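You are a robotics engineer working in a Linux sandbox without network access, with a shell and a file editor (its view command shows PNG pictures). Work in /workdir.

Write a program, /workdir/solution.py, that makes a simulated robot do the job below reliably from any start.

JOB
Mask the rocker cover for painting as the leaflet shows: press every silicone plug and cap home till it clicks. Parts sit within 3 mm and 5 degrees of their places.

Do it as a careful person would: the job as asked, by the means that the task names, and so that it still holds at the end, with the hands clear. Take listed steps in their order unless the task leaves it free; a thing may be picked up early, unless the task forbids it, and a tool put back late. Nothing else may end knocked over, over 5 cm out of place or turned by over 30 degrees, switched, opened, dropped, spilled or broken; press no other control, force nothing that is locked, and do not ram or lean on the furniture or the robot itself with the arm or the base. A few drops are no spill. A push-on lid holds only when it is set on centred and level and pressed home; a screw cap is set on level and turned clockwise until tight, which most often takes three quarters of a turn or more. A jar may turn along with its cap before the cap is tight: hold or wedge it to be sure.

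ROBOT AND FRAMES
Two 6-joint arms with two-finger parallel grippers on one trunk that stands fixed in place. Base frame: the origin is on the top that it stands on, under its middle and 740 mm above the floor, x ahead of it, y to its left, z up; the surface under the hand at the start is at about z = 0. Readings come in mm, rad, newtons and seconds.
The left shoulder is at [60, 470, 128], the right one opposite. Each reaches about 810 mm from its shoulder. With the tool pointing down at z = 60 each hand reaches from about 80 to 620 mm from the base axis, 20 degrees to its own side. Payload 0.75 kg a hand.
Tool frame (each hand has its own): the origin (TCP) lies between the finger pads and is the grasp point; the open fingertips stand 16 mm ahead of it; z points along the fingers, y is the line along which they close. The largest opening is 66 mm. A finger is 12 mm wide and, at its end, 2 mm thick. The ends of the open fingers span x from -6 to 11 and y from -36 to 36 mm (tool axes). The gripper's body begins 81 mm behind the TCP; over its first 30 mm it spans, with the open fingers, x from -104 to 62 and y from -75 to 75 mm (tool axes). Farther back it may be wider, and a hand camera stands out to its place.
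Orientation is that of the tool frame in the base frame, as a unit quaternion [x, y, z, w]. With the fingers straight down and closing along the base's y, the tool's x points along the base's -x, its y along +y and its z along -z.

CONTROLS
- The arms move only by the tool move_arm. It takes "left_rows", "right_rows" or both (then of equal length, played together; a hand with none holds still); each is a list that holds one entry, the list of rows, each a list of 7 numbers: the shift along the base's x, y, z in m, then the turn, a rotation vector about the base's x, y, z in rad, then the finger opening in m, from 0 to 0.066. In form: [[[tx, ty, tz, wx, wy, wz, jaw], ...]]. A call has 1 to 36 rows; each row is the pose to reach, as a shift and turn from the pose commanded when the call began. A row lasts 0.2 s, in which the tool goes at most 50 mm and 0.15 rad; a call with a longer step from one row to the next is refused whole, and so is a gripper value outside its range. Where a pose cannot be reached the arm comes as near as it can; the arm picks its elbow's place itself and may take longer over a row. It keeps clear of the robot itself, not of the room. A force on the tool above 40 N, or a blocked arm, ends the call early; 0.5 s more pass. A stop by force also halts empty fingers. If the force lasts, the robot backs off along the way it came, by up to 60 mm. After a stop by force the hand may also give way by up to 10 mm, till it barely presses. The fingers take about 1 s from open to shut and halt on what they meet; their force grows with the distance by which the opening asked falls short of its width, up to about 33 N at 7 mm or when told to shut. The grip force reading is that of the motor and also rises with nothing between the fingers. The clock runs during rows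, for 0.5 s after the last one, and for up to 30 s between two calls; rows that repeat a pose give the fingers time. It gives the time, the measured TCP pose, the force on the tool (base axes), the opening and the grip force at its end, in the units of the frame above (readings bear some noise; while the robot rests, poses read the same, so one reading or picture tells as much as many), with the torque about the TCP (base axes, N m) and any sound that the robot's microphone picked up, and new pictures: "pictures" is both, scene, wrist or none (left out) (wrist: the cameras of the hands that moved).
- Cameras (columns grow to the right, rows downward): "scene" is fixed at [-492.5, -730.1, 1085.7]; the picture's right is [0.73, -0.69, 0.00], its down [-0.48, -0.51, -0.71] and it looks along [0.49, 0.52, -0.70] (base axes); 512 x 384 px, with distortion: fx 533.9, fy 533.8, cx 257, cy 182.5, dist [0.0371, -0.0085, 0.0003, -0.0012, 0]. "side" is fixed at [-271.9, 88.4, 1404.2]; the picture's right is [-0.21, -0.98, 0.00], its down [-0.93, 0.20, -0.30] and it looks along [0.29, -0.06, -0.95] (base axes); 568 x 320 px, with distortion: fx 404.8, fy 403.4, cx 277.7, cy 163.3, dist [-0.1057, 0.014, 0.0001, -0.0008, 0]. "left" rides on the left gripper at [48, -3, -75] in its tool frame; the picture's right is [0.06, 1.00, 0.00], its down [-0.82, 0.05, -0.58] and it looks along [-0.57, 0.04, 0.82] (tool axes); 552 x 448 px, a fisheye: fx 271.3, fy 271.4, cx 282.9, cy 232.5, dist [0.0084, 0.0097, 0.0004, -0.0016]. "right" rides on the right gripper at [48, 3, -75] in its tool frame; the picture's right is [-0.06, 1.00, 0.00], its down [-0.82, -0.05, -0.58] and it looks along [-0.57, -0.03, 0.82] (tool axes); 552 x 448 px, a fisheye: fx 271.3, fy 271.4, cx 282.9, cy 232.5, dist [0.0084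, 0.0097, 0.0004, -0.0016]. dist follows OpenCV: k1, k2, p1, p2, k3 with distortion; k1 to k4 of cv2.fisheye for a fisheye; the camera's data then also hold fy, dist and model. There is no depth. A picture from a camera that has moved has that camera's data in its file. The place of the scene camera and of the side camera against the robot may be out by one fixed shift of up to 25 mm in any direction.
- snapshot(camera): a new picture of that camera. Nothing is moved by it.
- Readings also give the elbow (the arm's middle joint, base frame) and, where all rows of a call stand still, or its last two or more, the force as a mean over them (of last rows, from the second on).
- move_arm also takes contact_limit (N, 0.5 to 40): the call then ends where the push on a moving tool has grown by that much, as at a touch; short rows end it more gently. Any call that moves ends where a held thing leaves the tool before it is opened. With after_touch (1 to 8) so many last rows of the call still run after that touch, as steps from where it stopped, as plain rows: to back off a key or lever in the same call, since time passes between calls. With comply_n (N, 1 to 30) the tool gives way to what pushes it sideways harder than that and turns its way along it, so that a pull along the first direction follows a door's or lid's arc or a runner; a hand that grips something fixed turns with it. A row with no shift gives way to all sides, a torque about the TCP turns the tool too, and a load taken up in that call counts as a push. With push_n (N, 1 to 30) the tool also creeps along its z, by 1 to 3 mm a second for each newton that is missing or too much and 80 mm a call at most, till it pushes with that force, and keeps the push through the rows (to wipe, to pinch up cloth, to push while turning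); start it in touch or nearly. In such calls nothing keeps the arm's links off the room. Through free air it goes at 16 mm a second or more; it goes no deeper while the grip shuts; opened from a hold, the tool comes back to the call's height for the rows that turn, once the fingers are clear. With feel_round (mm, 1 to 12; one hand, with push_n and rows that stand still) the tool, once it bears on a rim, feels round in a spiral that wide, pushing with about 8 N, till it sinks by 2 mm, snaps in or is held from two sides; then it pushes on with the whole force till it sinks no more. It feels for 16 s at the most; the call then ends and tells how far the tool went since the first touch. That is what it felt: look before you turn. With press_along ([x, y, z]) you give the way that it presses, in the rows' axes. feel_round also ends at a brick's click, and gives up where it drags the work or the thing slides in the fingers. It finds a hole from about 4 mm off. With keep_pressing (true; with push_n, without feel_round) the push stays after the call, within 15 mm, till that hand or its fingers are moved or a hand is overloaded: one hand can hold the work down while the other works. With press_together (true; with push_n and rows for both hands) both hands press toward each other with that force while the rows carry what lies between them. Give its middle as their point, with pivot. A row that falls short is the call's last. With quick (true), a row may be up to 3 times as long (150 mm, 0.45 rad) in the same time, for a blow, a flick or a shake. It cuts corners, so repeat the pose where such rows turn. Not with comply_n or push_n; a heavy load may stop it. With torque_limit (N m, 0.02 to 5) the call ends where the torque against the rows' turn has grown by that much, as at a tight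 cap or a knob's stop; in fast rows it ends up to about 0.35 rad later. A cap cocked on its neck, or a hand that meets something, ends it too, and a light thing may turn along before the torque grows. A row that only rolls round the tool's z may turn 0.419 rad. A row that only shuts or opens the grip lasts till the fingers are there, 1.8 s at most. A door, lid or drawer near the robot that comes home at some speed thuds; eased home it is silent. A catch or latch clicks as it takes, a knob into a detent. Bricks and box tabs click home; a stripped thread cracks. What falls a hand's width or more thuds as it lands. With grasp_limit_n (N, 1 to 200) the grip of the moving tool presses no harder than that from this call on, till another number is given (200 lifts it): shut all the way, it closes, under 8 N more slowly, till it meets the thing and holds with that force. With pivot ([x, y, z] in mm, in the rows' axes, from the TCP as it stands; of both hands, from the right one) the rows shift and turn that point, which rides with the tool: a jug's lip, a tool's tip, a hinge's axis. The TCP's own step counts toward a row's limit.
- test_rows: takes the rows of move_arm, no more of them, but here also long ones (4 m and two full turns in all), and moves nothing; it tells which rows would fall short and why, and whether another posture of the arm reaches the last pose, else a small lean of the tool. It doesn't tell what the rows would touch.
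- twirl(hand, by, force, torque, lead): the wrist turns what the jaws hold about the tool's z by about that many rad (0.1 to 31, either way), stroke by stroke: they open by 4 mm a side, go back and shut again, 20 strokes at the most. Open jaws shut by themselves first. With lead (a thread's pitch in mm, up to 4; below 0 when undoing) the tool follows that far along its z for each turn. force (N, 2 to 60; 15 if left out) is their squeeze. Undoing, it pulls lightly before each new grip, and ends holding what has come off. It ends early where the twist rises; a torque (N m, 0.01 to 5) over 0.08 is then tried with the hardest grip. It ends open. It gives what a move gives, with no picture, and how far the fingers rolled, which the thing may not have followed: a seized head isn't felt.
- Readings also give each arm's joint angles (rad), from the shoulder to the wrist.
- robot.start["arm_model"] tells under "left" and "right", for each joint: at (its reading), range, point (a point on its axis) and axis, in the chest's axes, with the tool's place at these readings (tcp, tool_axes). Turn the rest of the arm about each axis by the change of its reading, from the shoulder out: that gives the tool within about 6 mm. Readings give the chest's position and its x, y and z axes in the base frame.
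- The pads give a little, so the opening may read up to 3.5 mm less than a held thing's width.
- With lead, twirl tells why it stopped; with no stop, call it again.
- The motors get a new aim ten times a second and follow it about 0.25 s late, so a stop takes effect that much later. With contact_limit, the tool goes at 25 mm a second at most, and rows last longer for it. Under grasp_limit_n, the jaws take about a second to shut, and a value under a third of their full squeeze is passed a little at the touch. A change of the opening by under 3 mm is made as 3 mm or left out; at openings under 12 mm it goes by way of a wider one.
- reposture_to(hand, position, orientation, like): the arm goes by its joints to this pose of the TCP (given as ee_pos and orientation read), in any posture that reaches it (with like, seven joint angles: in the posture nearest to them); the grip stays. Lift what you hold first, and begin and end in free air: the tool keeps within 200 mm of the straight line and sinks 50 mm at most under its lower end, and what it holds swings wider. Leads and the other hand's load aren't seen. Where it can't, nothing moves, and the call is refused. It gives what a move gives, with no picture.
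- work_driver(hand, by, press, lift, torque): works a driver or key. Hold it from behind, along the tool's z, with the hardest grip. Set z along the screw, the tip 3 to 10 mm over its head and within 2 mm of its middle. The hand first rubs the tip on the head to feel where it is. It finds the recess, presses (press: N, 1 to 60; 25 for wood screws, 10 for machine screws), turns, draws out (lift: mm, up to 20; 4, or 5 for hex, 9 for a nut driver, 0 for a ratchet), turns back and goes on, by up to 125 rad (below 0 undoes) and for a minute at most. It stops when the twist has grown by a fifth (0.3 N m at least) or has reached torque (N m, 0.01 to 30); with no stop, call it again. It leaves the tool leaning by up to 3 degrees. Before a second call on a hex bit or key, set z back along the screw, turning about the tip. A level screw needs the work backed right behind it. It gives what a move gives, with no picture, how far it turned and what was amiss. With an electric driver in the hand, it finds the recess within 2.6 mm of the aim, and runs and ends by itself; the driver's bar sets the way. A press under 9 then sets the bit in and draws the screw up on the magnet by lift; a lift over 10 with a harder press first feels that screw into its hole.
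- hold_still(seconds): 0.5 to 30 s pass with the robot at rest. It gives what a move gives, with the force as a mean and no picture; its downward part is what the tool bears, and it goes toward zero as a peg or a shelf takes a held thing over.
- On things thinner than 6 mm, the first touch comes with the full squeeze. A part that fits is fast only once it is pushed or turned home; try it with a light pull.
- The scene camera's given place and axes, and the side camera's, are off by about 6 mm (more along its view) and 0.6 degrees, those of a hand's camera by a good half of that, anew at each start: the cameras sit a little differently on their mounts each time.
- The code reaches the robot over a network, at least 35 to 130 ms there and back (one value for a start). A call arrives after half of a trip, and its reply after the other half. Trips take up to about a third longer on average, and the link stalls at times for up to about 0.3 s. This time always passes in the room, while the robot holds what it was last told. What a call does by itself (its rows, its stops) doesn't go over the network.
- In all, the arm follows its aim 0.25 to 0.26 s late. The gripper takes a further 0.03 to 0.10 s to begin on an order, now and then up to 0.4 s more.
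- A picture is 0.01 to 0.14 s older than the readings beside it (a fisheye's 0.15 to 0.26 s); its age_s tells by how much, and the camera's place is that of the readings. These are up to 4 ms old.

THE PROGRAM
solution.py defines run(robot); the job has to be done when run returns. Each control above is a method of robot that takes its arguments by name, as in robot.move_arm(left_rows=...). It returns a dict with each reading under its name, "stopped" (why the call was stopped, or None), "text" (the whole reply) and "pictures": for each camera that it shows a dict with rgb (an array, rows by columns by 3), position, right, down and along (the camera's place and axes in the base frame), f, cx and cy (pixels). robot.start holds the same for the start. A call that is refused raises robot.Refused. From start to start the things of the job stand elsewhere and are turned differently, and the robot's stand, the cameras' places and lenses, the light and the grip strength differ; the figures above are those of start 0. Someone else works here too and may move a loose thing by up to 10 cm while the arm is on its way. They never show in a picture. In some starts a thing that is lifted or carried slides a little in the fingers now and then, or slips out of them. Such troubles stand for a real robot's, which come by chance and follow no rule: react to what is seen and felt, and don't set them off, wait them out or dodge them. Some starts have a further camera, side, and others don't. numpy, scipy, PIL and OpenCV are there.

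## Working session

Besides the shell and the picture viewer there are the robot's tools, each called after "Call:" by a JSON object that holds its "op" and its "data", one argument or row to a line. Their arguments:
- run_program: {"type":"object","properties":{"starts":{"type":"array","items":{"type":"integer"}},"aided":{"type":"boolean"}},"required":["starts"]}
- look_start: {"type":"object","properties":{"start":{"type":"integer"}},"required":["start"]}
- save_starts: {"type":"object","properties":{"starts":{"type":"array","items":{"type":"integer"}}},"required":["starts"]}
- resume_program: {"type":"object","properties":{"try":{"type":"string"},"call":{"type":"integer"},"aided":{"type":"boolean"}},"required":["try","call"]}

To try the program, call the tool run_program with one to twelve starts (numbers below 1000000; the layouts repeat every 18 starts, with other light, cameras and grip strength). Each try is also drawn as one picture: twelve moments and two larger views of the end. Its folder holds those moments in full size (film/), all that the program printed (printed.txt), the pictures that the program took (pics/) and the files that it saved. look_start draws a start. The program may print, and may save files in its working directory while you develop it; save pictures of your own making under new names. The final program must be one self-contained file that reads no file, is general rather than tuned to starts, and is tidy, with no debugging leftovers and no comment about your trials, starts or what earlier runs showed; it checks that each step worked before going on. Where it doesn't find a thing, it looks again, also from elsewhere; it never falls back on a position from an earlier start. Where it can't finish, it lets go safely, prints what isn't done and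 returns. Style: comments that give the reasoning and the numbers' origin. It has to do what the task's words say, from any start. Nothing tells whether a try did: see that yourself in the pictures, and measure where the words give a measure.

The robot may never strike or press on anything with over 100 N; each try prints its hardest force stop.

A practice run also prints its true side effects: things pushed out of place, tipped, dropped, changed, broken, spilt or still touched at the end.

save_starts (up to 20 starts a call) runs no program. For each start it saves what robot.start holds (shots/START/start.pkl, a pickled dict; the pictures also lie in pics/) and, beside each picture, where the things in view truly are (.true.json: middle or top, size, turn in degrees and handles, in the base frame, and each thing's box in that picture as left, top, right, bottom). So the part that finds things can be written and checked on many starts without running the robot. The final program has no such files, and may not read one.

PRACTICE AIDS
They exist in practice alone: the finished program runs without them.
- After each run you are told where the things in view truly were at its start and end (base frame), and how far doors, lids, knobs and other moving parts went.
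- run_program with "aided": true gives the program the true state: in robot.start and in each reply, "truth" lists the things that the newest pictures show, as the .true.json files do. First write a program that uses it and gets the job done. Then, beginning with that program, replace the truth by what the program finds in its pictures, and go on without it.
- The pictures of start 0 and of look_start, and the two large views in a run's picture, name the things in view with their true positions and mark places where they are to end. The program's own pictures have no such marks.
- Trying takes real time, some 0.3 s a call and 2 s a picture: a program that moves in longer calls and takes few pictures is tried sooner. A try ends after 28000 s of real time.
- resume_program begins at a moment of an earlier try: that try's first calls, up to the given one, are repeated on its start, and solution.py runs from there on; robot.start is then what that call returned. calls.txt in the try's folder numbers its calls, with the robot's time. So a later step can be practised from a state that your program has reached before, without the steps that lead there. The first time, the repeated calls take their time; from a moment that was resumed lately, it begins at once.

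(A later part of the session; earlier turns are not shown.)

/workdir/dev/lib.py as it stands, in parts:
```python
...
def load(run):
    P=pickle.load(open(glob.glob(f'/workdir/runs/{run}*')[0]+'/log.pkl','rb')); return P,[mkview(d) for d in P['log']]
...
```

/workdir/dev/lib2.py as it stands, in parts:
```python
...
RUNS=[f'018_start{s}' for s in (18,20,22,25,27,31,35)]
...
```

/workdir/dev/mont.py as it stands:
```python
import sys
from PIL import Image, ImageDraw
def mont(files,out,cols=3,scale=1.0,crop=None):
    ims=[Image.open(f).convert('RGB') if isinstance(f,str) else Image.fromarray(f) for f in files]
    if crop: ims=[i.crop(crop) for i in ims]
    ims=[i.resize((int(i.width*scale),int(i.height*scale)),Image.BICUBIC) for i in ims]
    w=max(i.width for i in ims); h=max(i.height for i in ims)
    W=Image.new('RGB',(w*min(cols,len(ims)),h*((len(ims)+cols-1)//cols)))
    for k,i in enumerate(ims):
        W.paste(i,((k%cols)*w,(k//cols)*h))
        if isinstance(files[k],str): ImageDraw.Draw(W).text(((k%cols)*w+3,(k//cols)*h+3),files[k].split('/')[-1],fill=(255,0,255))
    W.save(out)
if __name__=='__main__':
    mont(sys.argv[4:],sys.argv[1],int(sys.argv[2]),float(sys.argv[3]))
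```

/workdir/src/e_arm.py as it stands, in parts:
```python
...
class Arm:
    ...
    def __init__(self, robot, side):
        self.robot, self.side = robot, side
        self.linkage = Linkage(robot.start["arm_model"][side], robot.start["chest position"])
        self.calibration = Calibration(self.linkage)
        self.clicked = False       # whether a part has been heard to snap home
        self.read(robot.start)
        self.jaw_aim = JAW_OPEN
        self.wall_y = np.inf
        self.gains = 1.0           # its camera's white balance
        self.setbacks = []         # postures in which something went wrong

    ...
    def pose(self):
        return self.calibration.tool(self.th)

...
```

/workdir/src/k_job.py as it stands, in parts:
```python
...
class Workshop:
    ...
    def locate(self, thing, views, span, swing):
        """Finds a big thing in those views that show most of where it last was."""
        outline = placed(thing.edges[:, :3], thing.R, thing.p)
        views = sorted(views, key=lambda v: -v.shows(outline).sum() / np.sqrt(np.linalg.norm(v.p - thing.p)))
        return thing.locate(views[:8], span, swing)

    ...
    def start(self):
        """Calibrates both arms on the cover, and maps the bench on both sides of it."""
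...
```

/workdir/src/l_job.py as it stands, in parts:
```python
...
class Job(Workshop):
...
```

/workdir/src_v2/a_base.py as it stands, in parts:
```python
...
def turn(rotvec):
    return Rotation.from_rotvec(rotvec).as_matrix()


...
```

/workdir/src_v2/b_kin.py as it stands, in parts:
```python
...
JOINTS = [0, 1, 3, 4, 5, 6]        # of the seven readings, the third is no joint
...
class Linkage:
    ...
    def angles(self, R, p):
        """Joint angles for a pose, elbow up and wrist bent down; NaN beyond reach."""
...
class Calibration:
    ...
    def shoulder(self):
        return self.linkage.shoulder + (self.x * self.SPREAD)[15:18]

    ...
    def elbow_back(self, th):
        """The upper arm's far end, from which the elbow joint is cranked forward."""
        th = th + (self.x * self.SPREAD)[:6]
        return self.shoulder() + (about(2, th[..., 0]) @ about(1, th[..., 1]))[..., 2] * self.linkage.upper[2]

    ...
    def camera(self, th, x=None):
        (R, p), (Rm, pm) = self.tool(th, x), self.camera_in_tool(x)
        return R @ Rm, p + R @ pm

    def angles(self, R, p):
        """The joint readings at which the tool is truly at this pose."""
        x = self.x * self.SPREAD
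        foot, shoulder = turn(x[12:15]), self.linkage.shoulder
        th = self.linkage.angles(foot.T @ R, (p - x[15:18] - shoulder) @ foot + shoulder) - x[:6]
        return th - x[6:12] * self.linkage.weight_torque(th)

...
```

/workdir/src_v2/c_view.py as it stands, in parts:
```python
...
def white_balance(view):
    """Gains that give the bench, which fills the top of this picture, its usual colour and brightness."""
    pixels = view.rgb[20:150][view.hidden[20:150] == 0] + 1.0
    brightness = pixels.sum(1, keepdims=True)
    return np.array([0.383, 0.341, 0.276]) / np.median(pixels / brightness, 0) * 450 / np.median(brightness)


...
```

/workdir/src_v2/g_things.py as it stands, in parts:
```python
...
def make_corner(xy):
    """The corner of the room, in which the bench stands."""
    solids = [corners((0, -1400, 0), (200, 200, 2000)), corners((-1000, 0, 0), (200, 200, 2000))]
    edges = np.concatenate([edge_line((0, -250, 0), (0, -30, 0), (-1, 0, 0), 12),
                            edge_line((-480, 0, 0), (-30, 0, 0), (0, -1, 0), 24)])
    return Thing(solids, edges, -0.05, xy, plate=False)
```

View /workdir/runs/028_start37/film/11_61s.png

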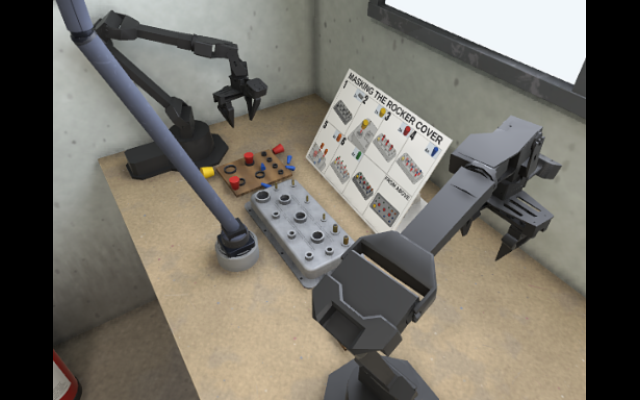

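```bash
cd /workdir; cat src/g_things.py; cat dev/lib2.py; cat shots/1/start.pkl | wc -c; ls shots/1 shots/1/pics
```

```text
# ---------------------------------------------------------------------------
# The big things on the bench: their shapes, and how they are found
# ---------------------------------------------------------------------------
def edge_line(a, b, outward, count):
    return np.c_[np.linspace(a, b, count), np.tile(outward, (count, 1))]


def edge_frame(x, y, z):
    """The four upper edges of a plate with these half sizes, short of its corners."""
    return np.concatenate([edge_line((s * x, 8 - y, z), (s * x, y - 8, z), (s, 0, 0), 7) for s in (-1, 1)]
                          + [edge_line((8 - x, s * y, z), (x - 8, s * y, z), (0, s, 0), 7) for s in (-1, 1)])


class Thing:
    """Something that stands flat on the bench.  `solids` are convex bodies in its own
    frame; `edges` are points of its outline with their outward directions, and
    `contrast` is by how much it is warmer in colour than what lies beyond them."""

    def __init__(self, solids, edges, contrast, xy, plate=True):
        self.shapes, self.edges, self.contrast, self.plate = solids, edges, contrast, plate
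        self.p, self.yaw = np.r_[xy, 0.0], 0.0
        self.found = False

    @property
    def R(self):
        return about(2, self.yaw)

    def solids(self):
        return [placed(shape, self.R, self.p) for shape in self.shapes]

    def match(self, views, p, yaw, width):
        """For each pose, how well the outline shows in the views, and how much of it is in sight."""
        points = placed(self.edges[:, :3], about(2, yaw), p)
        outward = self.edges[:, 3:] @ about(2, -yaw)
        score = seen = 0
        for view in views:
            at = points.copy()
            if self.plate:         # a side that faces the camera ends at the bench
                at[..., 2] *= ((view.p - points) * outward).sum(-1) < 0
            aside = outward * (width + 1.7 * np.linalg.norm(view.p - self.p) / view.focal[0])      # the blur
            inner, outer = (view.sample(view.warmth, view.project(q), np.nan) for q in (at - aside, at + aside))
            fall = np.clip((inner - outer) / self.contrast, -0.5, 1)
            score = score + np.nansum(fall - 0.35, 1)
            seen = seen + np.isfinite(fall).sum(1)
        return score, seen

    def locate(self, views, span, swing):
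        """Searches `span` mm and `swing` rad round its last pose, from coarse to fine."""
        radius = np.linalg.norm(self.edges[:, :2], axis=1).max()
        best, span = np.r_[self.p[:2], self.yaw], np.r_[span, swing * radius]
        for step in (9.0, 3.0, 1.0):
            grid = np.meshgrid(*[np.arange(-(s // step), s // step + 1) * step for s in span])
            poses = best + np.stack(grid, -1).reshape(-1, 3) / [1, 1, radius]
            score, seen = self.match(views, poses * [1, 1, 0], poses[:, 2], 0.7 * step)
            best, span = poses[score.argmax()], np.minimum(span, 1.4 * step)
        self.quality = (score.max(), seen[score.argmax()])
        if score.max() < max(4, 0.15 * seen[score.argmax()]):
            return False
        self.p, self.yaw, self.found = best * [1, 1, 0], best[2], True
        return True


def make_cover():
    solids = [corners(-FLANGE * [1, 1, 0], FLANGE), corners(-DECK * [1, 1, 0], DECK)]
    solids += [circle((*xy, kind.z_mouth), kind.r_fit if kind.cap else kind.r_boss) for kind, xy in PLACES]
    return Thing(solids, edge_frame(*FLANGE), -0.1, (0, 0))


def make_board(half_x, half_y, holders, z_holders, xy):
    """A 12 mm board with rings or pins (x, y, radius) that may hold parts."""
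    solids = [corners((-half_x, -half_y, 0), (half_x, half_y, 12))]
    for x, y, r in holders:
        outer, inner = (circle((x, y, z_holders), radius) for radius in (r, r - 2.5))
        # A small part may lie within a wide ring, so that is mapped as a wall.
        solids += [outer] if r < 10 else [np.r_[outer[[k - 1, k]], inner[[k - 1, k]]] for k in range(len(outer))]
    return Thing(solids, edge_frame(half_x, half_y, 12), 0.07, xy)


def make_boards():
    """They are first looked for beside the cover's two ends."""
    rings = [(62, y, 8.5) for y in (-54, -18, 18, 54)] + [(5, 38, 15), (5, -32, 15), (-58, -32, 15), (-58, 38, 19)]
    pins = [(x, y, r) for x, r in ((55, 2.7), (5, 2.7), (-50, 5.5)) for y in (-27.5, 27.5)]
    return [make_board(90, 75, rings, 19, (0, 280)), make_board(85, 60, pins, 21, (0, -265))]


# The leaflet is an A3 card that leans back on a stand; its origin is the middle of its lower edge.
LEAFLET_FACE = np.array([[0, -210, 0], [0, 210, 0], [134, 210, 265], [134, -210, 265.0]])


def leaflet_steps(x, half_width):
    slope = LEAFLET_FACE[2, 0] / LEAFLET_FACE[2, 2]
    return [corners((x + slope * z, -half_width, 0), (200, half_width, z + 9)) for z in range(0, 265, 9)]


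def make_leaflet():
    a, b, c, d = LEAFLET_FACE
    edges = np.concatenate([edge_line(0.97 * a, 0.97 * b, (-1, 0, 0), 15),
                            edge_line(0.95 * a + 0.05 * d, 0.5 * (a + d), (0, -1, 0), 5),
                            edge_line(0.95 * b + 0.05 * c, 0.5 * (b + c), (0, 1, 0), 5)])
    return Thing(leaflet_steps(-3, 218), edges, -0.06, (160, 0), plate=False)


def make_corner(xy):
    """The corner of the room, in which the bench stands."""
    solids = [corners((0, -1400, 0), (200, 200, 2000)), corners((-1000, 0, 0), (200, 200, 2000))]
    edges = np.concatenate([edge_line((0, -250, 0), (0, -30, 0), (-1, 0, 0), 12),
                            edge_line((-480, 0, 0), (-30, 0, 0), (0, -1, 0), 24)])
    return Thing(solids, edges, -0.05, xy, plate=False)
import glob,pickle,sys,time,types
for _f in sorted(glob.glob('/workdir/src/[a-y]_*.py'))+['/workdir/dev/xl.py']: exec(compile(open(_f).read(),_f,'exec'))
from mont import mont
_s=open('/workdir/dev/lib.py').read(); exec(_s[_s.index('def mkview'):_s.index('import time,types')])
KN={k.name:k for k in KINDS}
RUNS=[f'018_start{s}' for s in (18,20,22,25,27,31,35)]
def offline(run,stock=True):
    P,V=load(run); W=Job(types.SimpleNamespace(start=P['start']))
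    for A in W.arms:
        lk=A.linkage; A.calibration.__dict__.update(P['cal'][A.side]); A.calibration.linkage=lk; A.th=lk.angles(*W.home(A))
    for A,v0 in zip(W.arms,(V[1],V[0])): A.gains=white_balance(v0)
    for v in V: v.arm=W.arms[v.side=='right']; v.gains=v.arm.gains; v.contours={}; v.covariance=v.__dict__.get('covariance',CALIBRATED)
    n=max(i for i,v in enumerate(V[:45]) if all(u.side=='right' for u in V[i-9:i+1]) and i>12)+1 if len(V)>45 else len(V)
    W.views=V[:n]; W.corner=make_corner((400,W.arms[0].calibration.shoulder()[1]+110)); W.ev=P.get('ev')
    for b in W.boards: W.locate(b,W.views,(40,40),0.3)
    W.locate(W.leaflet,W.views,(70,150),0.3); W.corner.locate([V[1]],(90,120),0); W.arms[0].wall_y=W.corner.p[1]
    if stock:
        for s,sd in (('left',1),('right',-1)): W.take_stock([v for v in W.views if v.side==s][-7:],np.array([20,sd*300.,15]),300)
    W.surveyed=True
    return W,V
2624368
shots/1:
pics
start.pkl

shots/1/pics:
000_left.json
000_left.png
000_left.true.json
000_right.json
000_right.png
000_right.true.json
000_scene.json
000_scene.png
000_scene.true.json
000_side.json
000_side.png
000_side.true.json
```

```bash
cd /workdir/dev; cat > w1.py <<'E'
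from lib2 import *
import glob
for run in RUNS+['028_start37','028_start39','028_start42']:
    P,V=load(run); W=Job(types.SimpleNamespace(start=P['start']))
    for A in W.arms:
        lk=A.linkage; A.calibration.__dict__.update(P['cal'][A.side]); A.calibration.linkage=lk
    A=W.arms[0]; v=V[1]; v.arm=A; v.gains=white_balance(v); v.R,v.p=A.calibration.camera(v.th)
    c=make_corner((400,A.calibration.shoulder()[1]+110)); ok=c.locate([v],(90,120),0)
    sh=A.calibration.shoulder(); x=A.calibration.x*A.calibration.SPREAD
    eb=[]
    for k,o in P['moves']:
        th=np.array(o['left_joint angles'])[JOINTS]*A.linkage.sign
        eb.append(A.calibration.elbow_back(th)[1])
    print(run,ok,'corner',c.p[:2],'rel shoulder',(c.p-sh)[:2],'q',c.quality,'foot yaw %.1f'%(x[14]/D),'z0 %.1f'%(x[0]/D),'max elbow_back rel %.1f'%(max(eb)-sh[1]),'gap %.1f'%(c.p[1]-max(eb)),'last gap %.1f'%(c.p[1]-eb[-1]))
E
python w1.py
```

```text
Traceback (most recent call last):
  File "/workdir/dev/w1.py", line 11, in <module>
    for k,o in P['moves']:
               ~^^^^^^^^^
KeyError: 'moves'
```

```bash
cd /workdir/dev; sed -i "s/for k,o in P\['moves'\]:/for k,o in P.get('moves',[(0,{'left_joint angles':np.insert(u.th*A.linkage.sign,2,0)}) for u in V if u.side=='left']):/" w1.py; python w1.py
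```

```text
018_start18 True corner [423.   601.98] rel shoulder [532.72 121.  ] q (np.float32(19.326979), np.int64(30)) foot yaw -0.1 z0 -0.0 max elbow_back rel 46.9 gap 74.1 last gap 178.4
018_start20 True corner [422.  605.5] rel shoulder [578.48 177.  ] q (np.float32(16.01205), np.int64(25)) foot yaw -0.3 z0 -0.0 max elbow_back rel 36.6 gap 140.4 last gap 163.6
018_start22 True corner [425.   602.99] rel shoulder [636.05 122.  ] q (np.float32(17.463877), np.int64(27)) foot yaw 0.2 z0 0.0 max elbow_back rel 57.4 gap 64.6 last gap 119.2
018_start25 True corner [421.   605.47] rel shoulder [619.33 172.  ] q (np.float32(14.861088), np.int64(24)) foot yaw 1.2 z0 0.1 max elbow_back rel 30.4 gap 141.6 last gap 159.4
018_start27 True corner [421.   605.29] rel shoulder [626.85 125.  ] q (np.float32(19.26074), np.int64(30)) foot yaw -0.2 z0 -0.0 max elbow_back rel 57.4 gap 67.6 last gap 105.9
018_start31 True corner [421.   600.64] rel shoulder [674.68 168.  ] q (np.float32(13.307877), np.int64(21)) foot yaw 0.9 z0 0.1 max elbow_back rel 57.4 gap 110.6 last gap 165.9
018_start35 True corner [425.   605.17] rel shoulder [642.71 126.  ] q (np.float32(19.23487), np.int64(30)) foot yaw -0.6 z0 -0.0 max elbow_back rel 54.1 gap 71.9 last gap 79.2
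028_start37 True corner [424.  606.4] rel shoulder [536.78 127.  ] q (np.float32(17.486645), np.int64(28)) foot yaw -1.1 z0 -0.1 max elbow_back rel 61.2 gap 65.8 last gap 65.8
028_start39 True corner [421.   604.14] rel shoulder [638.41 127.  ] q (np.float32(20.081385), np.int64(31)) foot yaw -0.9 z0 -0.1 max elbow_back rel 71.8 gap 55.2 last gap 100.9
028_start42 True corner [420.   609.97] rel shoulder [628.99 178.  ] q (np.float32(15.373575), np.int64(24)) foot yaw 0.4 z0 0.0 max elbow_back rel 116.8 gap 61.2 last gap 151.8
```

```bash
cd /workdir/dev; cat > w2.py <<'E'
from lib2 import *
import glob
P,V=load('028_start37'); W=Job(types.SimpleNamespace(start=P['start'])); A=W.arms[0]
lk=A.linkage; A.calibration.__dict__.update(P['cal'][A.side]); A.calibration.linkage=lk
np.set_printoptions(precision=3)
k,o=P['moves'][-1]; o0=P['moves'][-2][1]
th0=np.array(o0['left_joint angles'])[JOINTS]*lk.sign; R0,p0=lk.pose(th0)
for r in np.array(k['left_rows'][0]):
    th=lk.angles(turn(r[3:6])@R0,p0+1000*r[:3]); print(th,A.calibration.elbow_back(th))
print('end',np.array(o['left_joint angles'])[JOINTS]*lk.sign, lk.limits.T, lk.upper, A.calibration.shoulder())
print(A.calibration.x*A.calibration.SPREAD)
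for f in sorted(glob.glob('/workdir/runs/0*/log.pkl')):
    try: P=pickle.load(open(f,'rb'))
    except Exception as e: continue
    if 'moves' not in P: continue
    for k,o in P['moves']:
        if 'leant' in o['text']: print(f,[l for l in o['text'].split('\n') if 'leant' in l],o['left_joint angles'])
    th=np.array([o['left_joint angles'] for k,o in P['moves']]); sel=th[th[:,1]<-0.55]
    print(f.split('/')[3],np.unique(np.round(sel[:,[0,1,3]],1),axis=0).tolist())
E
python w2.py
```

```text
[-0.976 -0.028  2.025  0.059  1.646  0.317] [-116.317  484.639  429.625]
[-0.9   -0.102  2.082  0.025  1.6    0.393] [-130.509  501.774  428.33 ]
[-0.822 -0.178  2.14  -0.01   1.553  0.472] [-147.524  516.842  425.311]
[-0.742 -0.255  2.2   -0.045  1.506  0.552] [-167.079  529.307  420.486]
[-0.661 -0.334  2.26  -0.081  1.458  0.633] [-188.733  538.661  413.805]
[-0.58  -0.413  2.321 -0.117  1.409  0.715] [-211.926  544.486  405.255]
[-0.497 -0.494  2.382 -0.153  1.359  0.797] [-236.002  546.492  394.866]
[-0.415 -0.574  2.444 -0.19   1.31   0.88 ] [-260.221  544.539  382.716]
[-0.332 -0.655  2.505 -0.226  1.261  0.963] [-283.832  538.663  368.927]
[-0.25  -0.735  2.566 -0.263  1.212  1.045] [-306.119  529.067  353.654]
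[-0.25  -0.735  2.566 -0.263  1.212  1.045] [-306.119  529.067  353.654]
[-0.25  -0.735  2.566 -0.263  1.212  1.045] [-306.119  529.067  353.654]
[-0.252 -0.724  2.562 -0.26   1.214  1.044] [-303.765  528.706  355.744]
end [-0.367 -0.609  2.47  -0.209  1.29   0.922] [[-3.054 -1.815  0.035 -3.054 -1.833 -3.054]
 [ 3.054  1.222  3.107  3.054  2.199  3.054]] [ 59.587  -0.    300.041] [-112.781  479.397  129.651]
[  -0.001    0.007   -0.006    0.06    -0.017    0.052    0.       0.      -0.       0.007    0.003    0.       0.001    0.002   -0.019 -172.681    9.397    1.551   -0.002    0.001    0.
   -0.217   -0.012    0.003]
021_start22 []
024_start22 [[0.3, -0.6, 2.4]]
026_start22 [[0.4, -0.6, 2.4]]
027_start31 []
/workdir/runs/028_start37/log.pkl ['the left upper arm leant on something, up to 19 N'] [0.367, -0.609, 0.0, 2.47, 0.209, 1.29, -0.922]
028_start37 [[0.4, -0.6, 2.5]]
/workdir/runs/028_start39/log.pkl ['the left upper arm leant on something, up to 11 N'] [0.588, -0.457, 0.0, 2.342, 0.079, 1.255, 2.361]
/workdir/runs/028_start39/log.pkl ['the left upper arm leant on something, up to 14 N'] [0.215, -0.571, 0.0, 2.447, 0.19, 1.21, 0.024]
/workdir/runs/028_start39/log.pkl ['the left upper arm leant on something, up to 95 N'] [0.408, -0.553, 0.0, 2.468, 0.038, 1.267, 0.635]
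/workdir/runs/028_start39/log.pkl ['the left upper arm leant on something, up to 13 N'] [-0.068, -0.494, 0.0, 2.513, 0.518, 1.229, 1.288]
028_start39 [[0.1, -0.6, 2.5], [0.2, -0.6, 2.4], [0.4, -0.6, 2.5]]
028_start42 [[0.0, -0.6, 2.4], [0.4, -0.6, 2.5], [0.5, -0.7, 2.5], [0.6, -0.7, 2.8]]
```

View /workdir/shots/1/pics/000_side.png

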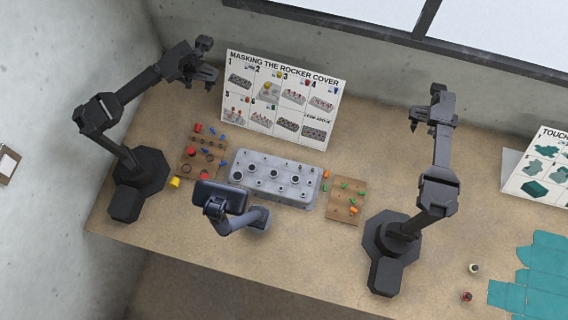

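```bash
cd /workdir/dev; cat > w3.py <<'E'
from lib2 import *
import glob
np.set_printoptions(precision=2)
for run in ['024_start22','026_start22','028_start37','028_start39','028_start42']:
    P=pickle.load(open(f'/workdir/runs/{run}/log.pkl','rb')); W=Job(types.SimpleNamespace(start=P['start'])); A=W.arms[0]
    lk=A.linkage; A.calibration.__dict__.update(P['cal'][A.side]); A.calibration.linkage=lk
    prev=P['start']; print(run,A.calibration.shoulder())
    for i,(k,o) in enumerate(P['moves']):
        if 'left_rows' in k:
            th0=np.array(prev['left_joint angles'])[JOINTS]*lk.sign; R0,p0=lk.pose(th0); r=np.array(k['left_rows'][0])
            th=lk.angles(turn(r[:,3:6])@R0,p0+1000*r[:,:3]); th=np.vstack([th0,th]); eb=A.calibration.elbow_back(th); j=eb[:,1].argmax()
            le=[l for l in o['text'].split('\n') if 'leant' in l]
            if eb[j,1]>533 or le: print(i,len(r),j,th[j,:3],np.round(eb[j]),le[0][-10:] if le else '')
        prev=o
E
python w3.py
```

```text
024_start22 [-211.74  480.66  129.5 ]
9 20 20 [-0.81 -0.28  2.  ] [-267.  540.  418.] 
10 6 3 [-0.78 -0.27  1.98] [-269.  537.  419.] 
11 10 0 [-0.78 -0.28  1.98] [-270.  538.  418.] 
16 7 4 [-0.35 -0.6   2.4 ] [-370.  539.  378.] 
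17 18 0 [-0.35 -0.6   2.4 ] [-369.  538.  378.] 
026_start22 [-212.04  480.74  130.53]
9 20 20 [-0.81 -0.27  1.99] [-267.  539.  420.] 
10 6 3 [-0.78 -0.27  1.98] [-269.  537.  420.] 
11 10 0 [-0.78 -0.27  1.98] [-269.  537.  420.] 
16 7 4 [-0.35 -0.6   2.4 ] [-370.  538.  379.] 
17 18 0 [-0.35 -0.6   2.4 ] [-370.  539.  379.] 
028_start37 [-112.78  479.4   129.65]
11 20 10 [-0.55 -0.41  2.21] [-214.  541.  405.] 
14 20 10 [-0.75 -0.34  2.23] [-184.  547.  413.] 
16 12 4 [-0.82 -0.3   2.17] [-172.  543.  417.] 
18 13 7 [-0.5  -0.49  2.38] [-236.  546.  395.] up to 19 N
028_start39 [-217.41  477.14  128.65]
43 12 9 [-0.59 -0.48  2.34] [-328.  552.  397.] up to 11 N
44 20 1 [-0.57 -0.47  2.35] [-330.  549.  397.] up to 14 N
47 11 8 [-0.42 -0.62  2.5 ] [-373.  547.  375.] up to 95 N
48 17 0 [-0.41 -0.55  2.47] [-359.  539.  386.] up to 13 N
028_start42 [-208.99  431.97  130.4 ]
68 4 1 [-1.08 -0.42  2.41] [-266.  538.  405.] 
69 8 0 [-1.08 -0.4   2.41] [-264.  534.  407.] 
73 8 5 [-1.08 -0.4   2.43] [-264.  533.  407.] 
320 16 13 [-0.68 -0.73  2.8 ] [-363.  556.  356.] 
321 20 0 [-0.64 -0.72  2.79] [-367.  549.  357.] 
```

```bash
cd /workdir; python - <<'E'
import glob,json,cv2,numpy as np
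ims=[]
for s in range(18):
    f=f'shots/{s}/pics/000_side.png'
    if glob.glob(f):
        im=cv2.imread(f); c=json.load(open(f[:-4]+'.json'))
        T=json.load(open(f[:-4]+'.true.json'))
        print(s,im.shape,np.round(c['position']))
        im=cv2.resize(im,(426,240)); cv2.putText(im,str(s),(5,20),0,0.7,(0,0,255),2); ims.append(im)
while len(ims)%3: ims.append(ims[0]*0)
cv2.imwrite('v/a.png',np.vstack([np.hstack(ims[i:i+3]) for i in range(0,len(ims),3)]))
E
```

```text
0 (320, 568, 3) [-272.   88. 1404.]
1 (320, 568, 3) [-293. -142. 1392.]
2 (320, 568, 3) [-135.  170. 1004.]
3 (320, 568, 3) [  24.    7. 1037.]
4 (320, 568, 3) [ -63.   59. 1037.]
5 (320, 568, 3) [-32. 165. 995.]
6 (320, 568, 3) [ -21.  252. 1004.]
7 (320, 568, 3) [ -17.  214. 1023.]
8 (320, 568, 3) [-148. -144.  961.]
9 (320, 568, 3) [-482. -472.  476.]
10 (320, 568, 3) [-165.   22.  983.]
11 (320, 568, 3) [ 125. -249. 1380.]
12 (320, 568, 3) [  42. -139.  998.]
13 (320, 568, 3) [ 274. -210. 1013.]
14 (320, 568, 3) [-27.  94. 996.]
15 (320, 568, 3) [ -228. -1056.   610.]
16 (320, 568, 3) [  33.   57. 1028.]
17 (320, 568, 3) [ -46.   69. 1012.]
```

View /workdir/v/a.png

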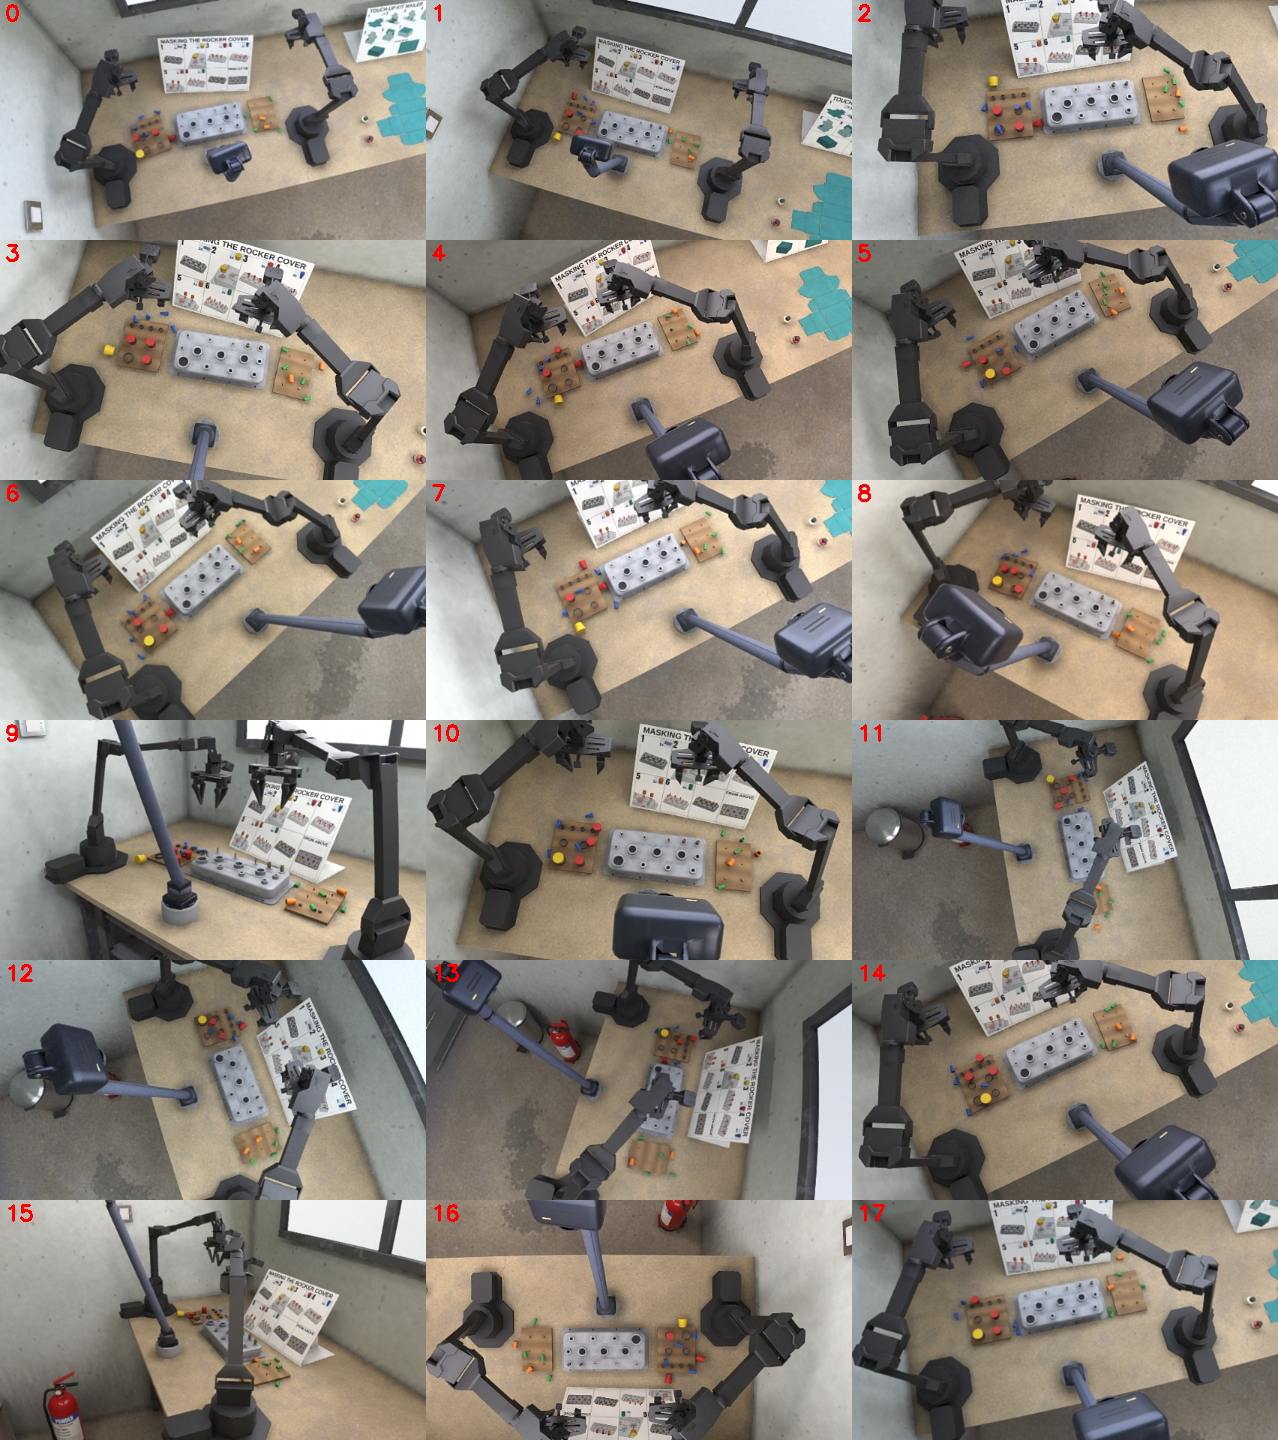

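```bash
cd /workdir; python - <<'E'
import glob,json,cv2,numpy as np,pickle
def ray(s,px):
    c=json.load(open(f'shots/{s}/pics/000_side.json'))
    K=np.array([[c['f'],0,c['cx']],[0,c.get('fy',c['f']),c['cy']],[0,0,1]])
    u=cv2.undistortPoints(np.array([[px]],float),K,np.array(c['dist']))[0,0]
    return np.array(c['position']),u[0]*np.array(c['right'])+u[1]*np.array(c['down'])+np.array(c['along'])
def cover(s):
    for f in glob.glob(f'shots/{s}/pics/*.true.json'):
        T=json.load(open(f))
        for t in (T if isinstance(T,list) else T.get('things',T)):
            if 'rocker' in str(t.get('name','')): return np.array(t.get('middle',t.get('top')))
for s,px in ((0,(45,287)),(1,(3,165)),(9,(42,2)),(16,(565,45))):
    o,d=ray(s,px); c=cover(s); y=c[1]+600; p=o+d*(y-o[1])/d[1]; print(s,c,np.round(p-c*[1,1,0]))
ims=[]
for s,(x,y) in ((2,(70,170)),(3,(500,215)),(16,(520,175)),(14,(45,190))):
    im=cv2.imread(f'shots/{s}/pics/000_side.png'); im=cv2.copyMakeBorder(im,80,80,80,80,0)[y:y+160,x:x+160]; ims.append(cv2.resize(im,None,fx=3,fy=3,interpolation=cv2.INTER_CUBIC))
    st=pickle.load(open(f'shots/{s}/start.pkl','rb')); c=json.load(open(f'shots/{s}/pics/000_side.json'))
    for side in('left','right'):
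        e=np.array(st[side+'_elbow']); z=(e-c['position'])@np.array(c['along']); print(s,side,e,'mm/px(3x)',z/c['f']/3, np.round(st[side+'_joint angles'],2))
cv2.imwrite('v/a.png',np.vstack([np.hstack(ims[:2]),np.hstack(ims[2:])]))
E
```

```text
Traceback (most recent call last):
  File "<stdin>", line 13, in <module>
TypeError: 'NoneType' object is not subscriptable
```

View /workdir/v/a.png

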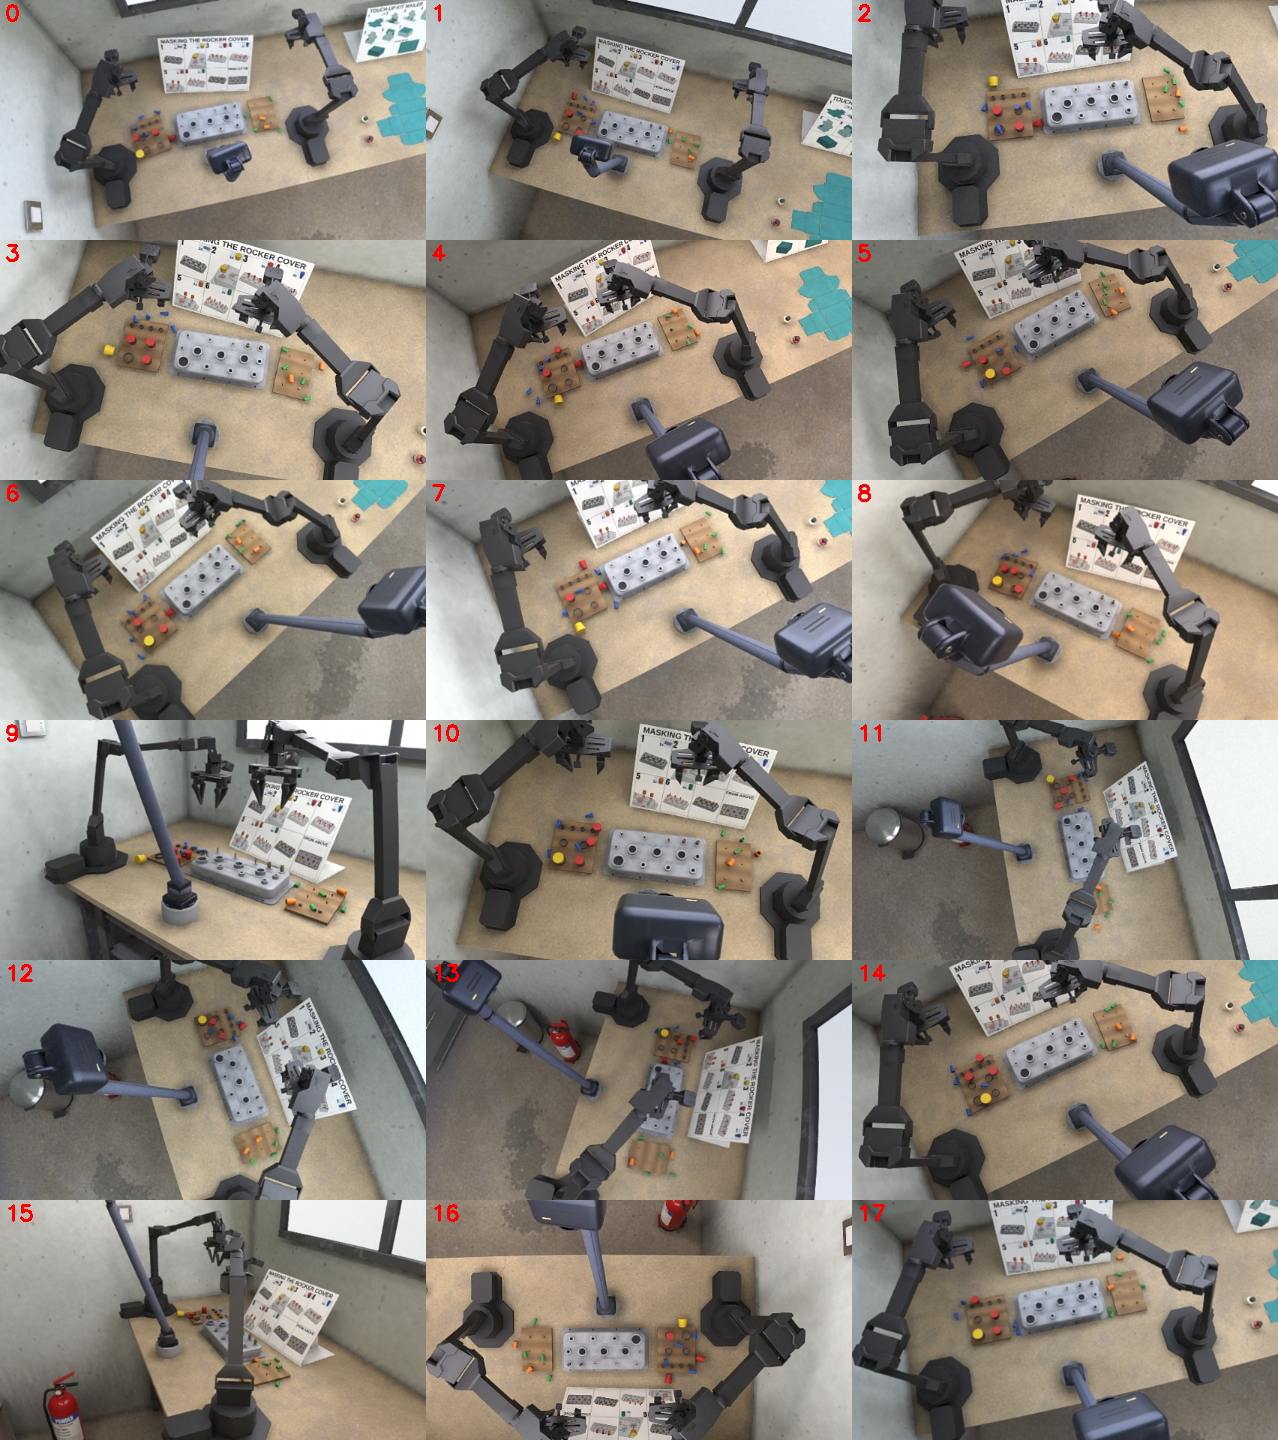

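```bash
cd /workdir; head -c 400 shots/0/pics/000_side.true.json; python - <<'E'
import glob,json,cv2,numpy as np,pickle
def ray(s,px):
    c=json.load(open(f'shots/{s}/pics/000_side.json'))
    K=np.array([[c['f'],0,c['cx']],[0,c.get('fy',c['f']),c['cy']],[0,0,1]])
    u=cv2.undistortPoints(np.array([[px]],float),K,np.array(c['dist']))[0,0]
    return np.array(c['position']),u[0]*np.array(c['right'])+u[1]*np.array(c['down'])+np.array(c['along'])
print()
for s,px,c in ((0,(45,287),(170,40)),(1,(3,165),(170,-10))):
    o,d=ray(s,px); y=c[1]+600; p=o+d*(y-o[1])/d[1]; print(s,c,np.round(p-np.r_[c,0]))
ims=[]
for s,(x,y) in ((2,(70,170)),(3,(500,215)),(16,(480,175)),(14,(45,190))):
    im=cv2.imread(f'shots/{s}/pics/000_side.png'); im=cv2.copyMakeBorder(im,60,60,60,60,0)[y:y+120,x:x+120]; im=(255*(im/255)**0.6).astype('uint8'); ims.append(cv2.resize(im,None,fx=3,fy=3,interpolation=cv2.INTER_CUBIC))
    st=pickle.load(open(f'shots/{s}/start.pkl','rb')); c=json.load(open(f'shots/{s}/pics/000_side.json'))
    for side in('left','right'):
        e=np.array(st[side+'_elbow']); z=(e-c['position'])@np.array(c['along']); print(s,side,e,'mm/px(3x) %.2f'%(z/c['f']/3), np.round(st[side+'_joint angles'],2))
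cv2.imwrite('v/b.png',np.vstack([np.hstack(ims[:2]),np.hstack(ims[2:])]))
E
```

```text
{"time_s": 0.0, "things": [{"name": "yellow filler plug", "centre": [85.0, 337.0, 28.0], "size": [37.0, 37.0, 32.0], "yaw": 65.0, "tilt": 0, "foot_top_z": [12.0, 44.0], "box": [181, 199, 193, 211]}, {"name": "red well plug", "centre": [139.0, 182.0, 12.0], "size": [29.0, 29.0, 32.0], "yaw": 165.0, "tilt": 82, "foot_top_z": [-8.0, 32.0], "box": [224, 179, 234, 187]}, {"name": "red well plug", "cent
0 (170, 40) [-331.  600.  422.]
1 (170, -10) [-304.  600.  529.]
2 left [ 60.  469.9 434. ] mm/px(3x) 0.49 [ 0.12 -0.2   0.    1.57 -0.    1.78  0.12]
2 right [ 172.  -241.2  296.1] mm/px(3x) 0.64 [1.12 0.79 0.   0.33 0.   2.03 1.11]
3 left [120.2 420.  424. ] mm/px(3x) 0.52 [0.69 0.06 0.   1.49 0.   1.6  0.69]
3 right [ 158.9 -341.   387.1] mm/px(3x) 0.54 [0.92 0.36 0.   1.07 0.   1.72 0.92]
16 left [ 97.  427.  429.1] mm/px(3x) 0.58 [ 0.86 -0.01  0.    1.42  0.    1.74  0.86]
16 right [ 154.2 -349.   393. ] mm/px(3x) 0.59 [0.91 0.33 0.   1.13 0.   1.7  0.91]
14 left [125.8 435.  424.9] mm/px(3x) 0.51 [0.48 0.05 0.   1.4  0.   1.7  0.48]
14 right [ 160.  -338.8  386.1] mm/px(3x) 0.61 [0.92 0.37 0.   1.06 0.   1.72 0.92]
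```

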